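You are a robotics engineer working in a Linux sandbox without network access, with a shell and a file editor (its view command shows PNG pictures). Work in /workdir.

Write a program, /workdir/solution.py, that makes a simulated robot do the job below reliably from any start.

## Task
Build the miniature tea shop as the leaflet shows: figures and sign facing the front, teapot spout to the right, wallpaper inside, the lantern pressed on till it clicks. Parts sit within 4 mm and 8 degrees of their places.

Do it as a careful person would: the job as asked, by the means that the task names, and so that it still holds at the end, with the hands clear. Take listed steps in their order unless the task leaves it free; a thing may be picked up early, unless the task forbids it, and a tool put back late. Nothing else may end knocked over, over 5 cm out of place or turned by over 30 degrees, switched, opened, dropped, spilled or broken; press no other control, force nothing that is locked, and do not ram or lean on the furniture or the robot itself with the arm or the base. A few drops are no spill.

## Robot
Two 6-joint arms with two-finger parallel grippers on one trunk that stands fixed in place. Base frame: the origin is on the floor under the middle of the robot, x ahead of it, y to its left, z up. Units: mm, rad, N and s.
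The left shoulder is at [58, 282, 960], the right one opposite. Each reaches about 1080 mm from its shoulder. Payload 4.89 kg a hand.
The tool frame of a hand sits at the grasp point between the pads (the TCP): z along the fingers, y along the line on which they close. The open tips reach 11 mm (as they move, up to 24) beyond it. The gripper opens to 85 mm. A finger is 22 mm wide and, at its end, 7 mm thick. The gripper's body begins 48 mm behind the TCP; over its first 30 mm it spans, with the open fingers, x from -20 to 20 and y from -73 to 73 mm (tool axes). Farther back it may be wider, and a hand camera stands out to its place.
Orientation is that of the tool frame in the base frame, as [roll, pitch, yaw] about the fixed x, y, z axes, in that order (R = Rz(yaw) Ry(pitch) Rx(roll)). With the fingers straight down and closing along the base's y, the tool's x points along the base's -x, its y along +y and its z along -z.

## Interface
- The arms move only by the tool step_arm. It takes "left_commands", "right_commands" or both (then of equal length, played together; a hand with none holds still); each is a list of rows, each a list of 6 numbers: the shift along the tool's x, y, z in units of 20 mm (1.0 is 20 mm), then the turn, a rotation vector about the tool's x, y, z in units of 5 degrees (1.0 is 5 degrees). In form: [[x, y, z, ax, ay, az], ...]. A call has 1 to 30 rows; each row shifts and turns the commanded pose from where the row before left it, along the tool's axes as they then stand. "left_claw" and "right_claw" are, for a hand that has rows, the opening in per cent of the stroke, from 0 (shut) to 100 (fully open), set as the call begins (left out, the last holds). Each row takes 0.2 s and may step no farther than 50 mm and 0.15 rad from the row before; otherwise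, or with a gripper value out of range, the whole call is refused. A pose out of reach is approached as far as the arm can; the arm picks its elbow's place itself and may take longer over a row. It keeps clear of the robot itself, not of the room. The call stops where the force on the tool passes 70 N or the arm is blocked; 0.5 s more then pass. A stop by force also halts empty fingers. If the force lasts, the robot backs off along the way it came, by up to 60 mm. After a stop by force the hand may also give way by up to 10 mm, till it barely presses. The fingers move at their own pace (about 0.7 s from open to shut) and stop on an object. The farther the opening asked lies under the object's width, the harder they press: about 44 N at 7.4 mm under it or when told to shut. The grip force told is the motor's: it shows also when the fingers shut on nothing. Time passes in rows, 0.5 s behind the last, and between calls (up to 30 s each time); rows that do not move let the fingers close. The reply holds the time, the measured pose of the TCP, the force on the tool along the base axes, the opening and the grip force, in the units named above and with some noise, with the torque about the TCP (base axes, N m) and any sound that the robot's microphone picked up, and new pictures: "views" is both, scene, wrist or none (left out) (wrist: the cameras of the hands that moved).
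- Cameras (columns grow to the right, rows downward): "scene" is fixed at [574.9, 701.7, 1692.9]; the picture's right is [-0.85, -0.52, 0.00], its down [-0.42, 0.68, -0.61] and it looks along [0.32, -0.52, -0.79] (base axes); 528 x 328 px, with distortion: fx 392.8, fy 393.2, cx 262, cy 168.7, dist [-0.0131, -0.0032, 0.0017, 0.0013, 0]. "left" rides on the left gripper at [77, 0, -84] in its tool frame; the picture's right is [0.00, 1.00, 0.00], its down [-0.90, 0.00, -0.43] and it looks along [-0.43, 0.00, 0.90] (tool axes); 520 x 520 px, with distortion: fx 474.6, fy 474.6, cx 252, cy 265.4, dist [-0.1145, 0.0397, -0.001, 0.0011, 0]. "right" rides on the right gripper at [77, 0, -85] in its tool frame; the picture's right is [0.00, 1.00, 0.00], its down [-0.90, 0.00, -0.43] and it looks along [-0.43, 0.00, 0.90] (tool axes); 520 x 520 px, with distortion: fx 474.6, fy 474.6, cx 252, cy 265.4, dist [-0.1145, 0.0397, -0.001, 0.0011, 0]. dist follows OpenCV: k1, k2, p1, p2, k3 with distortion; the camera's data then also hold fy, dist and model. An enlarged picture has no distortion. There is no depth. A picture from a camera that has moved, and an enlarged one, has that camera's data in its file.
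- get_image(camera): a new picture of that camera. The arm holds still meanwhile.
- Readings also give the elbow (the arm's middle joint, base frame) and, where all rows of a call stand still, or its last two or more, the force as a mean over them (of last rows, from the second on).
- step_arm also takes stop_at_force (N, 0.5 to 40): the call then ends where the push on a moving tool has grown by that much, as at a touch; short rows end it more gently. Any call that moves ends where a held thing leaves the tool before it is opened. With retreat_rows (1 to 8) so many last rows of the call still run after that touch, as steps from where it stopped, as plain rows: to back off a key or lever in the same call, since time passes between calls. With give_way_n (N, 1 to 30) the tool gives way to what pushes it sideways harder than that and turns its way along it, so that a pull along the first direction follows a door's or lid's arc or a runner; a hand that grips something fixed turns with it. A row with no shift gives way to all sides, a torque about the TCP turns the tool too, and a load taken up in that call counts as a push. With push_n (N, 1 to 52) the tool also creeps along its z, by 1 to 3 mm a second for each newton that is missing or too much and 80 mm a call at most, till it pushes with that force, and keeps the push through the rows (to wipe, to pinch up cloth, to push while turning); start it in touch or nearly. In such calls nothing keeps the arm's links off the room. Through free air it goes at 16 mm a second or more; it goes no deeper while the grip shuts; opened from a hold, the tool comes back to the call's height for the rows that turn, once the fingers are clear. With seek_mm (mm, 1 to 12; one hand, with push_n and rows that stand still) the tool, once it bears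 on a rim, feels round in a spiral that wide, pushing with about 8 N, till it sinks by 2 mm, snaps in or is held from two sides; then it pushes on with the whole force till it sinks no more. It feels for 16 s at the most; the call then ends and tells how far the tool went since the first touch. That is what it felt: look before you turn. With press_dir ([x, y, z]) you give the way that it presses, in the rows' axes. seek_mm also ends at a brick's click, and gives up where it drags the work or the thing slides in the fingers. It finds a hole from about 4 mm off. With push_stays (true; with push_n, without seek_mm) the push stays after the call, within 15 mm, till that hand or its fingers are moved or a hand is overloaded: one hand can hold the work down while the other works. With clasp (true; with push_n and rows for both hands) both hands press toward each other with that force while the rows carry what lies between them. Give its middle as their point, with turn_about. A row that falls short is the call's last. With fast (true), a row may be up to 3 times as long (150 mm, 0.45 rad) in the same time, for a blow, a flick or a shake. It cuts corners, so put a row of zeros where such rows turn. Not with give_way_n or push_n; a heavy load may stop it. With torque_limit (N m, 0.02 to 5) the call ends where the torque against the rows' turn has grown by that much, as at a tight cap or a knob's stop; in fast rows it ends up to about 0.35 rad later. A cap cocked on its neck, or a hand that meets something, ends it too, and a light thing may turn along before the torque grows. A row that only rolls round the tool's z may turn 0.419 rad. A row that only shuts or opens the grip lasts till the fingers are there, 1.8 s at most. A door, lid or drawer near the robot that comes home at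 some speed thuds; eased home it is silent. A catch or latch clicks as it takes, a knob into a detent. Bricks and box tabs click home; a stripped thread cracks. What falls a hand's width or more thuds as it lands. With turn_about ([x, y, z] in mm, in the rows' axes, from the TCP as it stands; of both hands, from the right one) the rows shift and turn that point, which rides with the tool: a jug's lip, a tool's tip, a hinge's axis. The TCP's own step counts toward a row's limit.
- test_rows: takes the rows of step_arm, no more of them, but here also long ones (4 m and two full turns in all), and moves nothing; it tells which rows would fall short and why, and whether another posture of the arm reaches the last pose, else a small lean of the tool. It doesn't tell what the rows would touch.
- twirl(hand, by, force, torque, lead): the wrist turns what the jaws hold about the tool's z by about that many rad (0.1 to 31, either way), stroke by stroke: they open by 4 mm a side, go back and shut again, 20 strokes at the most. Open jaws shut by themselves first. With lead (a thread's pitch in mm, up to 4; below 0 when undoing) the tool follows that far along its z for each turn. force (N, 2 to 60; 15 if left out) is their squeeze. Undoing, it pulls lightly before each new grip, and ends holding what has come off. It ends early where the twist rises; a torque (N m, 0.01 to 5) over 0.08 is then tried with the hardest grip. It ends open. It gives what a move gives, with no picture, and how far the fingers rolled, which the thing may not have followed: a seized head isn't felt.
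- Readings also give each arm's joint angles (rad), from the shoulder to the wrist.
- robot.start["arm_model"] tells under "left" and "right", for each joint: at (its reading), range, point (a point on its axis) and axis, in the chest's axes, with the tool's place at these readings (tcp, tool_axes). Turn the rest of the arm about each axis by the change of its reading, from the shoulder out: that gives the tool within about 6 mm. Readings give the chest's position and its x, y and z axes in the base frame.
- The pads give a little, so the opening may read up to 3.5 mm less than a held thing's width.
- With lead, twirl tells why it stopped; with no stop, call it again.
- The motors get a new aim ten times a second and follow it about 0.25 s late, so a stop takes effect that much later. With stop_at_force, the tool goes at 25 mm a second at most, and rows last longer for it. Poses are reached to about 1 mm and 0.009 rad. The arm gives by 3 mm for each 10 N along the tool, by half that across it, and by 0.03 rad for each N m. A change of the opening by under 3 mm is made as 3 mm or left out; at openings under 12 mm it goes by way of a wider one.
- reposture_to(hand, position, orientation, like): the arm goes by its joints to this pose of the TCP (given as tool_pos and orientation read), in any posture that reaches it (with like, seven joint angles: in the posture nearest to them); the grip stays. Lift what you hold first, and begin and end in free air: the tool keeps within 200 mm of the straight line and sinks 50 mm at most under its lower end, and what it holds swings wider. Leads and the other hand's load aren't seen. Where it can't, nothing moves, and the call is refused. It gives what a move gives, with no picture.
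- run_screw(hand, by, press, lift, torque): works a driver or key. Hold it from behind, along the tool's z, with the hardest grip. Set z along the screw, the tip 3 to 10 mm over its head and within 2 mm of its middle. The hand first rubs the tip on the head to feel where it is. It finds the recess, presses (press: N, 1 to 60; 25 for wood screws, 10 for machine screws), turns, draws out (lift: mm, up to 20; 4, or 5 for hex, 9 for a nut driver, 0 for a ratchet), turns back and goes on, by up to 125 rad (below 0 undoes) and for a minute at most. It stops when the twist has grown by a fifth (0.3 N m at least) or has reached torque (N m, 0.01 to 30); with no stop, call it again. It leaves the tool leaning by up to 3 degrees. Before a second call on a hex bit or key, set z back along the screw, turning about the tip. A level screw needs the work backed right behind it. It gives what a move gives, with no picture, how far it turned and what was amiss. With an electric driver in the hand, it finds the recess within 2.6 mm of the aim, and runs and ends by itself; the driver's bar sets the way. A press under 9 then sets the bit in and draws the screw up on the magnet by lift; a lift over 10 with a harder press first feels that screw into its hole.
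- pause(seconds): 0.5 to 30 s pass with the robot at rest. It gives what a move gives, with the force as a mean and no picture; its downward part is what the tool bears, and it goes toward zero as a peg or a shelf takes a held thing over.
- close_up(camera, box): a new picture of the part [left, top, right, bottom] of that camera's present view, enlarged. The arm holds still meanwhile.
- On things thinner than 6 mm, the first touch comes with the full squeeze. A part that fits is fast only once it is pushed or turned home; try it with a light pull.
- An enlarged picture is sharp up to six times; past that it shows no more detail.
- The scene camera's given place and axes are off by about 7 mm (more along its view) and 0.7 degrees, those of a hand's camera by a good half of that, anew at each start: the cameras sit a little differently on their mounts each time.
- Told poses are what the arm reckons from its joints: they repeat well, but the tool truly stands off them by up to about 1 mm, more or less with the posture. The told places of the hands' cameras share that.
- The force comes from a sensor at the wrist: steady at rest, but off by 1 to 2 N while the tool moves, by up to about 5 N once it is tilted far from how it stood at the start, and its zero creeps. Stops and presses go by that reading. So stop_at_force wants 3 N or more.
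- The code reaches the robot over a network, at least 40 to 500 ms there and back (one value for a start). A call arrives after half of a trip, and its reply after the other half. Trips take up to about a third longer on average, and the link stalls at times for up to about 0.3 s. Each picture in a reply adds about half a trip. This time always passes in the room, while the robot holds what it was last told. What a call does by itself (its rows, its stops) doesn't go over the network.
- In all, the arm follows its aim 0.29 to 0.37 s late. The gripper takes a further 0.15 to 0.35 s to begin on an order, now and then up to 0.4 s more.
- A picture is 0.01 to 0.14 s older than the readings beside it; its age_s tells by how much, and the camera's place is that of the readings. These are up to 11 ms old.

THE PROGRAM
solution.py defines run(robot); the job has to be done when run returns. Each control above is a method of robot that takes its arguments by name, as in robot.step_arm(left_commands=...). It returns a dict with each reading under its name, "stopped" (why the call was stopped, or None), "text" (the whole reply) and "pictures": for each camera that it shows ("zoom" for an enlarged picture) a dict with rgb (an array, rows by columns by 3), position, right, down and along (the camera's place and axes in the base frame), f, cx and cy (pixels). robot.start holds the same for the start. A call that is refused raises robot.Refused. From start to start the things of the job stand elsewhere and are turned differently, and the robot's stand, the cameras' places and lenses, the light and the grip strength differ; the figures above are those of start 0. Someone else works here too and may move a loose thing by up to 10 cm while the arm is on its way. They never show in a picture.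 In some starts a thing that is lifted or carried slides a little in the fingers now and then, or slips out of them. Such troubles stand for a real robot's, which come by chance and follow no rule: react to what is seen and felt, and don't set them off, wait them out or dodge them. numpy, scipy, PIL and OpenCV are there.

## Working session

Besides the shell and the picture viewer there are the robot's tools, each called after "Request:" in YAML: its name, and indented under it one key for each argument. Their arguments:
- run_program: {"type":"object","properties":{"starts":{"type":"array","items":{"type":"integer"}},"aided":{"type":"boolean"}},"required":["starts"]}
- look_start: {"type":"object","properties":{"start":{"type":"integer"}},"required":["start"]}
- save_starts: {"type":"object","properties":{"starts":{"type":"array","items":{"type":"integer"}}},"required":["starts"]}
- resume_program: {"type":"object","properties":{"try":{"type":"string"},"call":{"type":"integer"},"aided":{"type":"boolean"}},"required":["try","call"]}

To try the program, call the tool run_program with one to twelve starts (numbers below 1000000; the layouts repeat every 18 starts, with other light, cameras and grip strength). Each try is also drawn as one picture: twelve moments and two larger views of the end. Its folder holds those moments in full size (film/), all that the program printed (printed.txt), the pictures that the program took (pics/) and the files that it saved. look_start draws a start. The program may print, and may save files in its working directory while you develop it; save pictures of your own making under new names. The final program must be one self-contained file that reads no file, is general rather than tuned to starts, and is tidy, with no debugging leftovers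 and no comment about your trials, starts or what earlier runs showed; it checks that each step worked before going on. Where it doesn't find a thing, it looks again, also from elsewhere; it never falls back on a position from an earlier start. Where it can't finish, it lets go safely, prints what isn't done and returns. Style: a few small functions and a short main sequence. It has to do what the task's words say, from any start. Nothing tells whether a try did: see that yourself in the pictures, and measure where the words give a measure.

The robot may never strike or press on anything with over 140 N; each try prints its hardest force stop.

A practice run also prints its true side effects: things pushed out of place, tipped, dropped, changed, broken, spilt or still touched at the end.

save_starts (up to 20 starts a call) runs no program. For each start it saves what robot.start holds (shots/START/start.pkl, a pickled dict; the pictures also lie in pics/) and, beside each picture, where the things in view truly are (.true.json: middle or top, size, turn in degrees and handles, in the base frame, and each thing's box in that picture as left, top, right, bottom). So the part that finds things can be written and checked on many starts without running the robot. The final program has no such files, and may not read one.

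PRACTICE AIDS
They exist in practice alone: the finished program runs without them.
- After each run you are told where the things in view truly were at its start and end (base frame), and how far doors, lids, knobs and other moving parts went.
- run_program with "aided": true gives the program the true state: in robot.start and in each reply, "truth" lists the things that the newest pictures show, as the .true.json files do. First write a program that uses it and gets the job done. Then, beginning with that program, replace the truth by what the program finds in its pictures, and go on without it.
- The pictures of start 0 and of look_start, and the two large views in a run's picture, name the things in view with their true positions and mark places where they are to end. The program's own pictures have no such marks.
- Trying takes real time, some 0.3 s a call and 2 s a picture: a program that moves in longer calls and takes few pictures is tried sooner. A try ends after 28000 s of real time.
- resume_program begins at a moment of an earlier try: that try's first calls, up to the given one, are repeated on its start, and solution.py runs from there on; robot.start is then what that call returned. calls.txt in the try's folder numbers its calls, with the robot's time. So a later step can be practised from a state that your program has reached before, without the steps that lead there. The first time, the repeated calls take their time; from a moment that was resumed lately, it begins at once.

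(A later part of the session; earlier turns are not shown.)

```bash
cd /workdir; ls; wc -l src/*
```

```text
__pycache__
dev
pics
runs
shots
solution.py
src
src_c10
src_c2
src_c3
src_c5
src_c7
src_c9
start0
tmp
    88 src/00_head.py
   265 src/10_models.py
   212 src/20_vision.py
   153 src/25_search.py
    96 src/27_hunt.py
   140 src/30_arm.py
   232 src/40_plan.py
   123 src/45_rescue.py
   802 src/50_shop.py
  2111 total
```

```bash
cd /workdir; cat src/50_shop.py | head -400
```

```text
# ---------------------------------------------------------------- the job

@dataclass(eq=False)
class Step:
    """A part and its seat on the floor or the awning.

    engage is how far it slides on; rise, how high it comes in; berth, how far in front of the seat it comes down.
    """
    kind: str
    seat: np.ndarray
    engage: float = 9.0
    rise: float = HOVER
    berth: float = 0.0
    on: str = 'floor'


FURNISHINGS = [
    Step('urn', place(80, 54)), Step('cat', place(0, 52)), Step('dresser', place(-78, 55)),
    Step('counter', place(0, 6)), Step('cake', place(38, 6, 31)), Step('teapot', place(-38, 6, 31)),
    Step('stool', place(-108, -60)), Step('table', place(-62, -60)), Step('stool', place(-16, -60)),
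    Step('frog', place(-108, -60, 18)), Step('rabbit', place(-16, -60, 18)),
    Step('plant pot', place(52, -64)), Step('lamp post', place(112, -64)),
    Step('bush', place(52, -64, 31)), Step('lantern', place(112, -64, 67))]
WALLS = [Step('long wall', place(0, 82, -14), 14, 100), Step('short wall', place(-126, 42, -14, 90), 14, 100, 20),
         Step('short wall', place(126, 42, -14, -90), 14, 100, 20)]
AWNING, SIGN = Step('awning', place(0, 42, 112), 10, 40), Step('sign', place(0, 0, -2), 12, 40, on='awning')
STEPS = FURNISHINGS + WALLS + [AWNING, SIGN]
SURVEY = {'right': ((860, -390, 540, 155, -25), (860, -130, 540, 175, -25), (950, -200, 480, 10, 12)),
          'left': ((860, 450, 540, -150, -25), (860, 170, 540, -170, -25), (960, 380, 520, 0, 20))}
TRIES = 8
PROBES = (0, 0, 1.5, -1.5, 0, 3, -3)  # where a seat is tried, across the thing
DROPS = (0, 5, 10, 15)  # how far a thing may have slid down between the pads
ROLLING = ('cat', 'frog', 'rabbit', 'teapot')  # what has a front and may roll between the pads


@dataclass
class Load:
    """A thing in a hand: its place in the tool's frame, and where a free fit to the hand's picture puts it."""
    thing: Thing
    held: np.ndarray
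    seen: np.ndarray


class Workshop:
    def __init__(self, robot):
        self.right, self.left = self.arms = Arm(robot, 'right'), Arm(robot, 'left')
        self.floor, self.rack = Thing('floor'), Thing('rack')
        self.things = ([self.floor, self.rack] + [Thing(step.kind) for step in FURNISHINGS + [AWNING]]
                       + [Thing(kind, place(x, y, -RACK_SLOT), self.rack) for kind, x, y in RACKED])
        self.fitted, self.table = {}, None

    def others(self, *but):
        return [thing for thing in self.things if thing.known and thing not in but]

    def loose(self, *kinds):
        """The parts that are not yet in the shop, of these kinds or of all."""
        parts = [thing for thing in self.things[2:] if thing not in self.fitted.values()]
        return [thing for thing in parts if thing.kind in kinds or not kinds]

    def support(self, step):
        return next(thing for thing in self.things if thing.kind == step.on)

    # ---- moving about

    def travel(self, arm, goal, load=None, opening=None):
        """Goes up, across everything on the table, and down."""
        points, carried = hand_points(round(arm.opening if opening is None else opening)), load and load.thing
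        if load:
            points = np.vstack([points, apply(load.held, cage(carried.kind))])
        level = max(arm.aim[2, 3], goal[2, 3])
        ends = [raised(pose, level - pose[2, 3]) for pose in (arm.aim, goal)]
        dip = Terrain(self.others(carried), wary=True).depths(arm.path(ends, 8), points, arm)[-1].max()
        up, over = (raised(pose, max(0, dip + (25 if load else 15))) for pose in ends)
        end = over if load else goal
        stopped = arm.follow(arm.path([arm.aim, up, up, over, over, end], 35), opening=opening)
        if not stopped and arm.distance(end) < 100 and arm.distance(goal) > 5:
            stopped = arm.go(goal, step=10, stop_at_force=7)
        if stopped:
            raise Trouble(f'the {arm.name} hand was stopped on its way ({stopped})')
        if arm.distance(goal) > 10:
            raise Blocked(f'the {arm.name} hand did not get through')

    def park(self, arm):
        pose = hand_pose(480, 540 * arm.side, 1080, 0, 0)
        if arm.distance(pose) > 20:
            self.travel(arm, pose)

    def partner(self, arm):
        return self.left if arm is self.right else self.right

    def nearest_arm(self, point):
        return min(self.arms, key=lambda arm: np.linalg.norm(arm.base - point[:2]))

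    # ---- looking

    def sights(self, views, thing):
        return sights_of(views, self.others(thing))

    def views_of(self, arm, target, distance, yaws, count, tilt=0, aside=False):
        """Up to count pictures of a point, with the hand near the first of the yaws that the arm can manage.

        With aside the other hand stays over the point, and this one has to keep its tilt.
        """
        if not aside:
            self.park(self.partner(arm))
        terrain = Terrain(self.others())
        tilts = sorted(TILTS + (50, 58), key=lambda other: abs(other - tilt))[:3 if aside else None]
        poses = [viewpoint(arm, target, distance, near([yaw * arm.side], 20), tilts, terrain) for yaw in yaws]
        views = []
        for pose in sorted([pose for pose in poses if pose is not None][:count], key=lambda p: arm.coordinates(p)[3]):
            with suppress(Blocked):
                self.travel(arm, pose, opening=STROKE)
                views.append(arm.look())
        if aside:
            self.park(arm)
        return views

    def overview(self, arm):
        self.park(self.partner(arm))
        views = []
        for x, y, distance, yaw, tilt in SURVEY[arm.name]:
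            self.travel(arm, hand_pose(x, y, TABLE, yaw, tilt) @ place(*-(CAMERA + distance * SIGHT)), opening=STROKE)
            views.append(arm.look())
        learn_cast(arm.eye, views[:2])
        return views

    def seek(self, things, views):
        """Finds those of the things whose places are not known, from closer by if the views do not show them."""
        for spot in [None] * 2 + [(x, y, TABLE) for y in (-380, -130, 120, 400) for x in (730, 950)]:
            missing = [thing for thing in things if not thing.known and not thing.base]
            if spot and missing:
                views = self.views_of(self.nearest_arm(spot), spot, 380, (0, -150, -60, 60), 2)
            full = Thing('full rack')
            if self.rack in missing and len(self.loose(*SUNK)) == len(RACKED):
                missing[missing.index(self.rack)] = full
            detect(views, missing, self.others())
            self.rack.local = full.local if full.known else self.rack.local
        missing = [thing.kind for thing in things if not thing.known]
        if missing:
            raise Trouble(f'not found: {", ".join(missing)}')

    def survey(self):
        """Finds the floor, checks both cameras on it, and then finds all else."""
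        self.right.eye, self.left.eye = Eye(), Eye()
        views = self.overview(self.right) + self.overview(self.left)
        self.floor.local = spot_floor(views)
        self.seek([self.floor], views)
        for arm in (self.left, self.right):
            far = self.views_of(arm, self.floor.at[:3, 3], 330, (20, -70, -165, 90, -115), 3)
            self.floor.at = learn_mount(arm.eye, far, self.floor.at, (-15, -5, 5, 15))
            close = self.views_of(arm, self.floor.at[:3, 3], 190, (0, -90, -170, 80, -45, -130), 4)
            self.floor.at = learn_mount(arm.eye, far + close, self.floor.at)
            views += far
        self.seek(self.things, views)
        for thing in self.loose(*SUNK):
            thing.at = fit_any_way_round(self.sights(views, thing), thing, thing.at).at
        self.table = outline_of(*map(footprint, self.things))
        for arm in self.arms:
            arm.swing = max(arm.swing, (self.table[:, 1] * arm.side).max() + 225)

    def take_stock(self):
        """Looks the table over and finds whatever is no longer where it was."""
        views = self.overview(self.right) + self.overview(self.left)
        if self.floor.known:  # its chequer fits in more than one place
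            places = [self.floor.at] + candidates(sights_of(views, []), 'floor', 3)
            found = fit_any_way_round(self.sights(views, self.floor), self.floor, *places)
            self.floor.local = found.at if found.merit > PLAUSIBLE else None
        for thing in [self.rack] + self.loose():
            if thing.fallen:
                thing.lose(thing.at)
            elif thing.known and thing.base is self.rack:
                self.find_lean(thing, views)
            elif thing.known and not thing.base and not self.refit(thing, views):
                thing.lose()
        self.seek([self.floor, self.rack], views)
        dropped = [thing for thing in self.loose() if thing.clue is not None]
        for thing in dropped:
            self.hunt(thing)
        detect(views, [thing for thing in self.loose() if not thing.known and thing not in dropped], self.others())
        for thing in self.loose():
            if not thing.known:
                guesses = candidates(self.sights(views, thing), thing.kind, 2)
                thing.lose(fit_fallen(views, thing.kind, self.others(), self.area, *guesses).at)
                self.hunt(thing)
        self.seek(self.things, views)

    def find_lean(self, thing, views):
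        """A knock or a jolt may leave a thing leaning in its slot of the rack."""
        leans = [thing.at] + [upright(thing.at, thing.at[2, 3]) @ place(roll=roll) for roll in (-6, 0, 6)]
        thing.at = best_of(fit_upright(self.sights(views, thing), thing, at, 0.1) for at in leans).at

    def check_shop(self):
        """Makes sure that the fitted parts still sit; one that does so vouches for those under it."""
        middle, knocked = apply(self.floor.at, (0, 0, 40)), []
        sound = [thing for thing in self.loose('awning') if thing.base]
        views = self.views_of(self.nearest_arm(middle), middle, 380, (0, -120, 120, -180, -60, 60), 4)
        views = self.anchored(views, self.floor, self.floor.at, self.others(self.floor))
        if len(views) < 2:
            raise Trouble('the shop does not show well enough to check it')
        for step, thing in sorted(self.fitted.items(), key=lambda entry: -entry[1].at[2, 3]):
            at, share, _ = fit(self.sights(views, thing), thing.pieces, thing.at, leeway(thing.kind))
            if share > 0.22 and sits(thing.kind, at, thing.at, 4, 6.5):
                sound.append(thing)
            elif not any(distance_to(footprint(a), b.middle) < 0 for other in sound
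                         for a, b in permutations([other, thing])):
                knocked.append(self.fitted.pop(step))
        for thing in knocked:
            thing.lose(thing.at)
        if knocked:
            raise Trouble(f'out of place: {", ".join(thing.kind for thing in knocked)}')

    def review(self):
        """Finds everything anew, sets right what has fallen or been moved, and checks what has been built."""
        self.fitted = {step: thing for step, thing in self.fitted.items() if thing.base}
        self.take_stock()
        self.stand_up()
        if self.loose():
            self.fetch_floor()
        if self.fitted:
            self.check_shop()

    @property
    def area(self):
        return np.c_[self.table.min(0) - 40, self.table.max(0) + 40]

    def homes(self, kind):
        """The places in the shop and in the rack that are made for a kind of thing."""
        seats = [(self.support(step), step.seat) for step in STEPS if step.kind == kind]
        seats += [(self.rack, place(x, y, -RACK_SLOT)) for racked, x, y in RACKED if racked == kind]
        return [base.at @ seat for base, seat in seats if base.known]

    def hunt(self, thing):
        """Looks round its clue for a thing that may have fallen over, first widely and then from close by."""
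        at, views = thing.clue, []
        thing.lose()
        for distance, scope, top, least in ((360, 160, 70, PLAUSIBLE), (viewing_distance(thing.kind), 60, 170, TRACED)):
            spot = apply(at, middle_of(thing.kind)).clip(*np.vstack([self.area, (TABLE, TABLE + top)]).T)
            views += self.views_of(self.nearest_arm(spot), spot, distance, (0, -120, 120, -180, -60, 60), 4)
            area = np.add.outer(spot[:2], (-scope, scope)).clip(self.area[:, :1], self.area[:, 1:])
            found = views and fit_fallen(views, thing.kind, self.others(), area, at, *self.homes(thing.kind))
            if not found or found.merit < least:
                return
            at = found.at
        thing.at = at
        self.lodge(thing)

    def lodge(self, thing):
        """Notes whether a thing that was found stands on the table, in the rack or at the level of its seat."""
        at, thin = thing.at, thing.kind in SUNK
        levels = [(self.support(step), step.seat[2, 3], 5 if thin else 8) for step in STEPS if step.kind == thing.kind]
        for base, level, lean in levels + [(self.rack, -RACK_SLOT, 25)] * thin + [(None, TABLE, 8)]:
            if base and not (base.known and distance_to(footprint(base), at[:2, 3]) < 0):
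                continue
            local = inv(base.at) @ at if base else at
            if lean_of(local) < lean and abs(local[2, 3] - level) < 3:
                askew = base is self.rack and lean_of(local) > 2
                thing.local, thing.base = local if askew else upright(local, level), base

    def refit(self, thing, views):
        """Corrects a thing's place by the views. Tells whether it is there."""
        found = fit_upright(self.sights(views, thing), thing, thing.at, 4)
        if found.merit > PLAUSIBLE:
            thing.at = found.at
        return found.merit > PLAUSIBLE

    def study(self, thing):
        """Looks at a thing from several sides to tell just where it is and which way it faces."""
        middle, distance = apply(thing.at, corners_of(thing.kind).mean(0)), viewing_distance(thing.kind)
        tilt = 20 if thing.kind == 'dresser' else 0  # its shelves do not show from above
        views = self.views_of(self.nearest_arm(middle), middle, distance, (0, -120, 120, -180, -60, 60), 3, tilt)
        if thing.base and views:
            self.refit(thing.base, views)
            views = self.anchored(views, thing.base, thing.base.at, self.others(thing.base))
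        sights = self.sights(views, thing)
        found = views and fit_any_way_round(sights, thing, thing.at)
        if not found or found.merit < PLAUSIBLE:
            thing.lose(thing.at if thing.base else None)
            raise Trouble(f'the {thing.kind} is not where it should be')
        thing.at = fit(sights, thing.pieces, found.at, (2, 2, 3, 0.7, 2, 2))[0] if thing.base else found.at
        for part in self.loose():
            if part.base is thing is self.rack:
                self.find_lean(part, views)
                self.refit(part, views)

    def orient(self, thing):
        """Makes sure which way a part faces, where that matters."""
        if SYMMETRY[thing.kind] and thing.base is not self.rack:
            self.study(thing)

    def locate(self, view, support, others):
        """The place at which the floor, the rack or the awning shows in a view, or None."""
        at, share, _ = fit(sights_of([view], others), support.pieces, support.at, (3, 3, 1, 0.15, 0.15, 1))
        return at if share > 0.45 else None

    def anchored(self, views, support, at, others):
        """Those views that show the support, with their cameras shifted so that it shows at the given place."""
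        result = []
        for view in views:
            shown = self.locate(view, support, others)
            if shown is not None:
                view.told = at @ inv(shown) @ view.told
                result.append(view)
        return result

    # ---- taking and putting

    def seize(self, thing, plan):
        """Closes the fingers on a thing where it stands."""
        arm, planned = plan.arm, thing.at
        self.park(self.partner(arm))
        self.travel(arm, plan.away(planned @ plan.grip, HOVER), opening=plan.width + 12)
        there = self.refit(thing, [arm.look()]) and np.linalg.norm((thing.at - planned)[:2, 3]) < 6
        if thing.fallen and not there:  # it may lie hidden from here
            thing.at = planned
        elif not there:
            if thing.base:
                thing.lose(thing.at)
            raise Trouble(f'the {thing.kind} is not where it was')
        pose = thing.at @ plan.grip
        arm.go(plan.away(pose, 35))
        arm.tare = arm.reading('force')[2]
        if arm.go(pose, step=5, stop_at_force=6):
            thing.lose(thing.at)
            raise Trouble(f'something is in the way to the {thing.kind}')
        arm.settle(pose)
        arm.grip(0)
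        if not holds(plan):
            thing.lose(thing.at)
            self.let_go(plan)
            raise Trouble(f'the fingers did not close on the {thing.kind}')

    def in_hand(self, views, tool, thing, held, drops=DROPS):
        """Fits a thing that may have slid between the pads. Returns its place in the tool's frame."""
        sights = sights_of(views, self.others(thing), behind=True)
        pieces, pivot = posed(thing.kind, tool @ held), upright(tool, tool[2, 3])
        freedom, fits = (3, 0.4, 3, 0.15, 3, 4 if thing.kind in ROLLING else 0.25), []
        for drop, way in product(drops, {(0, 0, -1), tuple(tool[:3, 2].round(1))}):
            at, share, _ = fit(sights, pieces, place(*np.multiply(drop, way)) @ tool @ held, freedom, pivot)
            fits.append((share * colour_share(sights, pieces, at) - 0.08 * (drop > 0), at))
        return inv(tool) @ max(fits, key=lambda entry: entry[0])[1]

    def take(self, thing, plan):
        """Lifts a seized thing, and notes how it sits in the fingers."""
        arm, view = plan.arm, plan.arm.look()
        squared = twist(untwist(inv(arm.tool) @ thing.at @ plan.grip) * (1, 0, 1, 0, 1, 0)) @ inv(plan.grip)
        sights = sights_of([view], self.others(thing), behind=True)
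        freedom = np.array([1.5, 1.5, 0, 0, 0, 4 * (SYMMETRY[thing.kind] > 0)]) * (not thing.fallen)
        held = inv(arm.tool) @ fit(sights, thing.pieces, arm.tool @ squared, freedom)[0]
        load = Load(thing, held, self.in_hand([view], arm.tool, thing, held, (0,)))
        pull_free(arm, load)
        if arm.lift(HOVER - 16, step=15) or not holds(plan):
            raise Trouble(f'the {thing.kind} slipped out of the fingers')
        return load

    def inspect(self, arm, load, support, from_aside):
        """Checks on the load, which may have slid, and on what it is to stand on. Returns the latter's place."""
        view, thing = arm.look(), load.thing
        carried = Thing(thing.kind, arm.tool @ load.held)
        around = self.others(support, thing) + [carried]
        at = self.locate(view, support, around)
        if at is None and support is self.rack:  # the load may hide its few edges
            at = support.at
        if at is None:
            raise Trouble(f'the {support.kind} is not where it was')
        support.at = upright(at, support.at[2, 3])
        if thing.kind not in SUNK or arm.opening > 12:  # else the hand's own camera sees it only edge-on
            seen = self.in_hand([view], arm.tool, thing, load.seen)
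            if not sits(thing.kind, seen, load.seen, 1.8, 3):
                load.held, load.seen = seen @ inv(load.seen) @ load.held, seen
        if from_aside or thing.kind in SUNK:
            other, middle = self.partner(arm), apply(carried.at, corners_of(thing.kind).mean(0) / 2)
            yaws = sorted((-45, -10, -80), key=lambda yaw: -abs(wrap(yaw * other.side - yaw_of(arm.tool), 180)))
            views = self.anchored(self.views_of(other, middle, 400, yaws, 2, 35, aside=True), support, at, around)
            load.held = self.in_hand(views, arm.tool, thing, load.held) if views else load.held
        return at

    def lower(self, arm, load, goal, engage):
        """Slides the load onto its seat, feeling for it if need be. Tells whether it got there."""
        pose = goal @ inv(load.held)
        if not arm.go(raised(pose, engage + 3), step=10, stop_at_force=7):
            arm.settle(raised(pose, engage + 3), apply(load.held, foot_of(load.thing.kind)))
            arm.go(raised(pose, -12), step=1.5, stop_at_force=6)
        if engage and arm.tool[2, 3] - pose[2, 3] > 3:
            arm.press(10, seek_mm=4)
        return arm.tool[2, 3] - pose[2, 3] < (4.5 if engage else 20)

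    def let_go(self, plan):
        arm = plan.arm
        arm.grip(plan.width + 8)
        arm.go(plan.away(arm.aim, 20), step=7)
        arm.go(plan.away(arm.aim, HOVER - 20))

    def deliver(self, load, plan, goal, support=None, engage=0.0, berth=0.0):
        """Brings the load to the goal, which lies on the table or on a support."""
        arm, seat = plan.arm, support and inv(support.at) @ goal
        hover = support.at @ place(y=-berth) @ seat if support else goal
        self.travel(arm, raised(hover @ inv(load.held), engage + 24), load)
        for again, shift in enumerate(PROBES):
            if support:
                goal = self.inspect(arm, load, support, again) @ place(*shift * seat[:3, 1] * (1, 1, 0)) @ seat
```

```bash
cd /workdir; sed -n 400,802p src/50_shop.py
```

```text
                goal = self.inspect(arm, load, support, again) @ place(*shift * seat[:3, 1] * (1, 1, 0)) @ seat
            arrived = holds(plan) and self.lower(arm, load, goal, engage)
            if not holds(plan):
                raise Trouble(f'the {load.thing.kind} slipped out of the fingers')
            if arrived:
                return
            arm.lift((goal @ inv(load.held) - arm.aim)[2, 3] + engage + 25, step=4)
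        raise Trouble(f'the {load.thing.kind} does not go into its place')

    def put_back(self, load, plan):
        """Returns a load to where it was taken from; failing that, sets it down under the hand."""
        thing, arm = load.thing, plan.arm
        try:
            self.deliver(load, plan, thing.at, thing.base, RACK_SLOT if thing.base else 0)
        except Trouble:
            if still_holds(plan):
                arm.lift(-3 * HOVER, step=5, stop_at_force=5)
        thing.lose(arm.tool @ load.held)
        self.let_go(plan)

    def trace(self, thing, arm):
        """Finds out just how a thing lies that the arm has left."""
        with suppress(Blocked):
            self.travel(arm, raised(arm.aim, 100))
        thing.lose(thing.at)
        self.hunt(thing)
        if not thing.known:
            raise Trouble(f'the {thing.kind} is not where it was put')

    def confirm(self, thing, arm):
        """Makes sure that a thing stands where it was put: at a glance if it is round, else from several sides."""
        meant = thing.local
        if lean_of(meant) > 45 or thing.base is self.rack:
            return self.trace(thing, arm)
        if SYMMETRY[thing.kind] or not (self.refit(thing, [arm.look()]) and sits(thing.kind, thing.local, meant)):
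            thing.local = meant
            self.study(thing)
        if thing.base:
            if not sits(thing.kind, thing.local, meant):
                thing.lose(thing.at)
                raise Trouble(f'the {thing.kind} does not sit right')
            thing.local = meant

    def carry(self, thing, plan, step=None):
        """Moves a thing by a plan, to a spot on the table or into a step's seat."""
        support, load = step and self.support(step), None
        seat = inv(support.at) @ plan.goal if step else plan.goal
        self.seize(thing, plan)
        try:
            load = self.take(thing, plan)
            self.deliver(load, plan, plan.goal, *((support, step.engage, step.berth) if step else ()))
        except Trouble:
            if still_holds(plan) and load:
                self.put_back(load, plan)
            else:
                thing.lose(plan.arm.tool @ inv(plan.grip))
                self.let_go(plan)
            raise
        self.let_go(plan)
        thing.local, thing.base = seat, support
        self.confirm(thing, plan.arm)

    # ---- making room and getting within reach

    def free_places(self, thing, keep_off):
        """Places on the table with room for the thing and the fingers, each with a cost."""
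        taken, places = [footprint(other) for other in self.others(thing)] + list(keep_off), []
        yaws = [yaw_of(thing.at), *range(0, SYMMETRY[thing.kind], 45)]
        shapes = [footprint(Thing(thing.kind, place(yaw=yaw))) for yaw in yaws]
        widened = [[outline_of(shape, margin=margin) for margin in (10, 16, 24, 32)] for shape in shapes]
        radius, low, high = np.linalg.norm(widened[0][-1], axis=1).max(), self.table.min(0), self.table.max(0)
        for spot in np.float32(list(product(np.arange(low[0], high[0], 15), np.arange(low[1], high[1], 15)))):
            gaps = [distance_to(other, spot) for other in taken]
            if distance_to(self.table, spot) > -12 or min(gaps) < 25:
                continue
            around = [other for other, gap in zip(taken, gaps) if gap < radius]
            for yaw, shape, wider in zip(yaws, shapes, widened):
                room = sum(not any(overlap(outline + spot, other) for other in around) for outline in wider)
                if room and max(distance_to(self.table, spot + corner / 2) for corner in shape[::len(shape) // 4]) < 5:
                    cost = np.linalg.norm(spot - thing.at[:2, 3]) / 300 + 0.1 * (yaw != yaws[0]) - 0.4 * room
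                    places.append((cost, place(*spot, TABLE, yaw)))
        return places

    def leads_on(self, thing, terrain):
        """Whether a thing can be taken from its place to its seat in one grip."""
        step = next(step for step in STEPS if step.kind == thing.kind and step not in self.fitted)
        plan = best_plan(self.arms, thing, self.support(step).at @ step.seat, terrain, terrain, step.rise)
        return plan and plan.cost < ROUGH

    def relay_plan(self, thing, step=None, keep_off=()):
        """A plan that puts a thing on a free spot; with a step, one from where it can be taken to its seat."""
        before, after = Terrain(self.others()), Terrain(self.others(thing))
        seat, arms = step and self.support(step).at @ step.seat, [self.nearest_arm(thing.at[:2, 3])]
        if step:
            arms.append(min(self.arms, key=lambda arm: reach_cost(arm, thing.kind, seat)))

        def handiness(entry):
            return entry[0] + max(0, max(np.linalg.norm(arm.base - entry[1][:2, 3]) for arm in arms) - 860) / 40

        for _, goal in sorted(self.free_places(thing, keep_off), key=handiness)[:400:3]:
            plan = best_plan(self.arms, thing, goal, before, after)
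            if plan and (not step or self.leads_on(Thing(thing.kind, plan.goal), after)):
                return plan
        raise Trouble(f'there is no way to move the {thing.kind}')

    def rests(self, thing, terrain):
        """Groups of places where a fallen thing could be put down, the upright first; and if they are in the rack."""
        kind, taken = thing.kind, [footprint(other) for other in self.others(thing)]

        def unhandiness(spot):
            room = min(90, 70 - distance_to(self.table, spot), *(distance_to(other, spot) for other in taken))
            arm = self.nearest_arm(self.rack.at[:2, 3] if kind in SLOTS else spot)
            return (max(0, np.linalg.norm(arm.base - spot) - 760) / 50 + np.linalg.norm(spot - thing.middle[:2]) / 400
                    - room / 25)

        grid = np.array(list(product(*(np.arange(*ends, 25) for ends in AREA))))
        spots = sorted((spot for spot in grid if distance_to(self.table, spot) < -15), key=unhandiness)[:12]
        attitudes = [(place(), range(0, 360, 30))] + list(product(LYING, ([90], [270], [0], [180])))
        for racked, (attitude, yaws) in product((True, False), attitudes):
            if racked and kind in SLOTS and abs(attitude[2, 1]) < 0.5:
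                stands = [self.rack.at @ place(x, y, 0, yaw) for x, y in SLOTS[kind] for yaw in yaws if yaw in ALONG]
            elif not racked and (kind not in SLOTS or lean_of(attitude)):
                stands = [place(*spot, TABLE, yaw) for spot in spots for yaw in yaws]
            else:
                continue
            goals = np.reshape(stands, (-1, 4, 4)) @ resting(kind, attitude)
            yield raised(goals[terrain.depths(goals, cage(kind))[2] < 1], -RACK_SLOT * racked), racked

    def rescue_plan(self, thing):
        """The first of the fewest moves that stand a fallen thing up: a plan, and a step if it goes into the rack."""
        def cheapest(goals, racked):
            step = Step(thing.kind, None, RACK_SLOT, on='rack') if racked else None
            plans = [(turning_plan(options, goals, terrain), cost, first) for options, cost, first in starts]
            return min(((place(8) @ plan.goal, cost + plan.cost - 2 * racked, first or (plan, step))
                        for plan, cost, first in plans if plan), key=lambda route: route[1], default=None)

        terrain, routes = Terrain(self.others(thing)), [(thing.at, 0, None)]
        (stands, racked), *rests = self.rests(thing, terrain)
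        handy = [at for at in stands if racked and self.leads_on(Thing(thing.kind, at), terrain)]
        while any(routes):
            starts = [(pickups(self.arms, Thing(thing.kind, at), terrain), *way) for at, *way in filter(None, routes)]
            done = cheapest(handy, racked) or cheapest(stands, racked)
            if done:
                return done[2]
            routes = [cheapest(*rest) for rest in rests]
            rests = [rest for rest, route in zip(rests, routes) if not route]
        return None

    def stand_up(self):
        """Sets upright what has fallen, beginning with the uppermost thing that the fingers can get at."""
        for _ in range(8):
            fallen = sorted((thing for thing in self.loose() if thing.fallen), key=lambda thing: -thing.middle[2])
            if not fallen:
                return
            for thing in fallen:
                rescue = self.rescue_plan(thing)
                if rescue:
                    self.carry(thing, *rescue)
                    break
            else:
                self.shove(fallen[0])
        raise Trouble('not all that has fallen stays upright')

    def shove(self, thing):
        """Pushes a thing with the shut finger tips to where it can be picked up."""
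        arm, start, shift = shoving_plan(self.arms, thing, self.others(thing))
        self.park(self.partner(arm))
        self.travel(arm, raised(start, 30), opening=0)
        if not arm.go(start, step=5, stop_at_force=5):
            arm.go(shift @ start, step=5, stop_at_force=5)
            thing.at = shift @ thing.at
        self.trace(thing, arm)

    def drawing_plan(self, slab, handles, goal):
        """The handle nearest to the slab's middle that a hand can take, and the plan for that."""
        before, after, move = Terrain(self.others()), Terrain([]), goal @ inv(slab.at)
        for handle in sorted(handles, key=lambda thing: np.linalg.norm((thing.at - slab.at)[:2, 3])):
            plan = best_plan(self.arms, handle, move @ handle.at, before, after, any_way_round=False)
            if plan and plan.cost < ROUGH:
                return handle, plan
        raise Trouble(f'there is no grip to draw the {slab.kind} by')

    def slide(self, slab, handles, goal):
        """Clears the way, then draws the floor or the rack over the table by something fixed in it."""
        if footprint_shift(slab, goal) < 8:
            return
        lane = swept(slab, goal, 10)
        for thing in self.loose():
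            if not thing.base and overlap(footprint(thing), lane):
                self.orient(thing)
                self.carry(thing, self.relay_plan(thing, keep_off=[lane]))
        handle, plan = self.drawing_plan(slab, handles, goal)
        self.seize(handle, plan)
        arm, start = plan.arm, plan.arm.tool
        arm.follow([at @ inv(slab.at) @ arm.aim for at in stages(slab.at, goal, 30)[1:]], stop_at_force=25)
        slab.at = upright(arm.tool @ inv(start) @ slab.at, slab.at[2, 3])
        self.let_go(plan)
        self.study(slab)
        if footprint_shift(slab, goal) > 15:
            raise Trouble(f'the {slab.kind} did not come along')

    def wall_cost(self, rack, floor):
        """How hard it is to bring the remaining walls from the rack to the floor, with those at these places."""
        pairs = zip((step for step in WALLS if step not in self.fitted), self.loose('long wall', 'short wall'))
        return sum(min(60, 3 * reach_cost(self.left, step.kind, rack @ wall.local, floor @ step.seat))
                   for step, wall in pairs if wall.base is self.rack)

    def floor_goal(self):
        """The place for the floor that has the open seats within reach, with the least to be cleared away."""
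        seats = [step.seat for step in FURNISHINGS if step not in self.fitted]
        effort = 1 if self.loose('counter') else 30  # the counter covers the best handle
        loose = [(footprint(thing), 4 if thing.kind == 'awning' else 1) for thing in self.loose() if not thing.base]
        drawn = place(-110) @ self.rack.at
        rack, rack_lane = footprint(self.rack), swept(self.rack, drawn, 5)
        gap = min(6, min(distance_to(a, corner) for a, b in permutations([rack, footprint(self.floor)])
                         for corner in b) - 1)
        best = (np.inf, self.floor.at)
        for x, y, turn in product(range(0, -221, -10), range(-120, 121, 15), (0, -14, 14, -28, 28)):
            moved, stays = Thing('floor', place(x, y) @ self.floor.at @ place(yaw=turn)), x == y == turn == 0
            shape, lane = footprint(moved), swept(self.floor, moved.at, 10)
            if not stays and (overlap(swept(self.floor, moved.at, gap), rack)
                              or lane[:, 0].min() < self.table[:, 0].min() - 10):
                continue
            cost = 3 * overlap(shape, rack_lane) + (not stays) * (
                effort + np.hypot(x, y) / 300 + abs(turn) / 30 + sum(n for other, n in loose if overlap(other, lane)))
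            for seat in seats:
                beyond = np.linalg.norm(self.right.base - (moved.at @ seat)[:2, 3]) - 890
                cost += min(1.5, (max(beyond, 0) / 130) ** 2)
            if cost < best[0]:
                cost += self.wall_cost(drawn, moved.at) + 3 * reach_cost(self.left, 'awning', moved.at @ AWNING.seat)
            if cost < best[0]:
                best = (cost, moved.at)
        return best[1]

    def rack_goal(self):
        """The place for the rack that has the walls within reach."""
        best = (np.inf, self.rack.at)
        for x, y in product(range(0, -171, -10), range(-30, 91, 15)):
            goal, stays = place(x, y) @ self.rack.at, x == y == 0
            if not stays and overlap(swept(self.rack, goal, 5), footprint(self.floor)):
                continue
            blocked = any(overlap(swept(self.rack, goal, 10), footprint(thing)) for thing in self.loose('awning'))
            cost = (not stays) * (1 + np.hypot(x, y) / 300 + 3 * blocked)
            cost += self.wall_cost(goal, self.floor.at)
            if cost < best[0]:
                best = (cost, goal)
        return best[1]

    # ---- the steps

    def fetch_floor(self):
        keyed = [thing for thing in self.fitted.values() if thing.kind in BOXES]
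        self.slide(self.floor, [self.floor] + keyed, self.floor_goal())

    def move_rack(self, goal=None):
        self.slide(self.rack, self.loose('sign'), self.rack_goal() if goal is None else goal)

    def direct_plan(self, thing, step):
        after = Terrain(self.others(thing))
        plan = best_plan(self.arms, thing, self.support(step).at @ step.seat,
                         after if lean_of(thing.at) > 2 else Terrain(self.others()), after, step.rise)
        return plan if plan and plan.cost < ROUGH else None

    def bring_within_reach(self, thing, step):
        if thing.base is not self.rack:
            return self.carry(thing, self.relay_plan(thing, step))
        self.move_rack()
        change_of_slot = not self.direct_plan(thing, step) and self.rescue_plan(thing)
        if change_of_slot:
            self.carry(thing, *change_of_slot)

    def install(self, step):
        thing, support = self.loose(step.kind)[0], self.support(step)
        self.orient(thing)
        if not (thing.base is support and sits(thing.kind, thing.local, step.seat)):
            if not self.direct_plan(thing, step):
                self.bring_within_reach(thing, step)
            plan = self.direct_plan(thing, step)
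            if not plan:
                raise Trouble(f'there is no grip that brings the {thing.kind} to its seat')
            for arm in self.arms:
                arm.heard.clear()
            self.carry(thing, plan, step)
        if step.kind == 'lantern':
            self.press_lantern(thing)
        self.fitted[step] = thing

    def build_up_to(self, last):
        """Does a step, and before it any earlier one that has come undone."""
        for step in STEPS[:STEPS.index(last) + 1]:
            if step not in self.fitted:
                self.install(step)

    def complete(self, last):
        self.build_up_to(last)
        self.check_shop()

    def press_lantern(self, lantern):
        """Presses on the lantern's cap with the shut finger tips, harder and harder, till it clicks."""
        cap = apply(lantern.at, (0, 0, 28))
        poses = np.array([hand_pose(*cap, yaw, tilt) @ place(-9 * np.sign(tilt), 0, -tip_reach(0))
                          for tilt in TILTS for yaw in range(0, 360, 20)])
        costs = [Terrain(self.others()).costs(arm, raised(poses, 4), (0,)) + np.arange(len(poses)) / 30
                 for arm in self.arms]
        side, index = np.unravel_index(np.argmin(costs), np.shape(costs))
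        arm, pose = self.arms[side], poses[index]
        self.park(self.partner(arm))
        self.travel(arm, raised(pose, 30), opening=0)
        arm.go(raised(pose, -3), step=3, stop_at_force=5)
        for force in (15, 25, 35, 45, 52):
            if not self.clicked:
                arm.press(force)
        arm.lift(HOVER, step=10)
        if not self.clicked:
            raise Trouble('the lantern did not click')

    @property
    def clicked(self):
        return any(word in sound for arm in self.arms for sound in arm.heard for word in ('snap', 'click'))

    def withdraw(self):
        """Takes the hands up from the work and aside; one may have to wait for the other."""
        for arm in self.arms:
            if arm.tool[2, 3] < TABLE + 200:
                arm.lift(HOVER, step=15)
        for arm in self.arms * 2:
            with suppress(Trouble):
                self.park(arm)

    def attempt(self, action, *arguments):
        """Does one part of the job; after a mishap it looks the table over and begins that part again."""
        for tries_left in reversed(range(TRIES)):
            try:
                if tries_left < TRIES - 1 and self.table is not None:
                    self.review()
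                return action(*arguments)
            except Trouble as trouble:
                print(f'Mishap: {trouble}.')
                self.withdraw()
                if not tries_left:
                    raise


def holds(plan):
    return plan.width - 4.5 < plan.arm.opening < plan.width + 3


def still_holds(plan):
    plan.arm.send([STILL])
    return holds(plan)


def pull_free(arm, load):
    """Lifts a load a little. If it is so heavy that its support must hang on it, it is set back and straightened."""
    level = hand_pose(*arm.coordinates(arm.aim)[:5])
    foot = place(*((arm.aim - level) @ load.held)[:3, 3]) @ level @ load.held
    for start in [arm.aim] + [foot @ place(roll=roll) @ inv(load.held) for roll in (0, 2, -2)]:
        if arm.follow(arm.path([arm.aim, start, backed(start, 16)], 4)):
            raise Trouble(f'the {load.thing.kind} slipped out of the fingers')
        if arm.tare - arm.reading('force')[2] < 3.8:
            return
        arm.go(start, step=4)
    raise Trouble(f'the {load.thing.kind} is jammed')


def leeway(kind):
    """How a fitted part may have moved: the long wall leans in its slot, a figure turns on its peg."""
    if kind == 'long wall':
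        return 3, 0, 0, 3, 0, 0
    return 3, 3, 0, 0, 0, 12 if kind in ROLLING else 4 * (SYMMETRY[kind] > 0)


def sits(kind, at, meant, shift=3.0, angle=5.0):
    """Whether a thing's foot is within the shift, and its turn and lean are within the angle, of what is meant."""
    off, foot = inv(meant) @ at, foot_of(kind)
    turn = wrap(yaw_of(off), SYMMETRY[kind]) if SYMMETRY[kind] else 0
    off = off @ place(yaw=turn - yaw_of(off))
    return np.linalg.norm(apply(off, foot) - foot, axis=1).max() < shift and max(abs(turn), lean_of(off)) < angle


def build(shop):
    shop.attempt(shop.survey)
    shop.attempt(shop.fetch_floor)
    for step in FURNISHINGS:
        shop.attempt(shop.build_up_to, step)
    shop.attempt(shop.complete, FURNISHINGS[-1])
    shop.attempt(shop.take_stock)
    rack_home = shop.rack.at
    shop.attempt(shop.move_rack)
    for step in WALLS:
        shop.attempt(shop.build_up_to, step)
    shop.attempt(shop.move_rack, rack_home)
    shop.attempt(shop.build_up_to, AWNING)
    shop.attempt(shop.complete, SIGN)


def run(robot):
    shop = Workshop(robot)
    try:
        build(shop)
    except Trouble as trouble:
        print(f'Stopped: {trouble}. Not fitted: {", ".join(thing.kind for thing in shop.loose())}.')
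    shop.withdraw()
```

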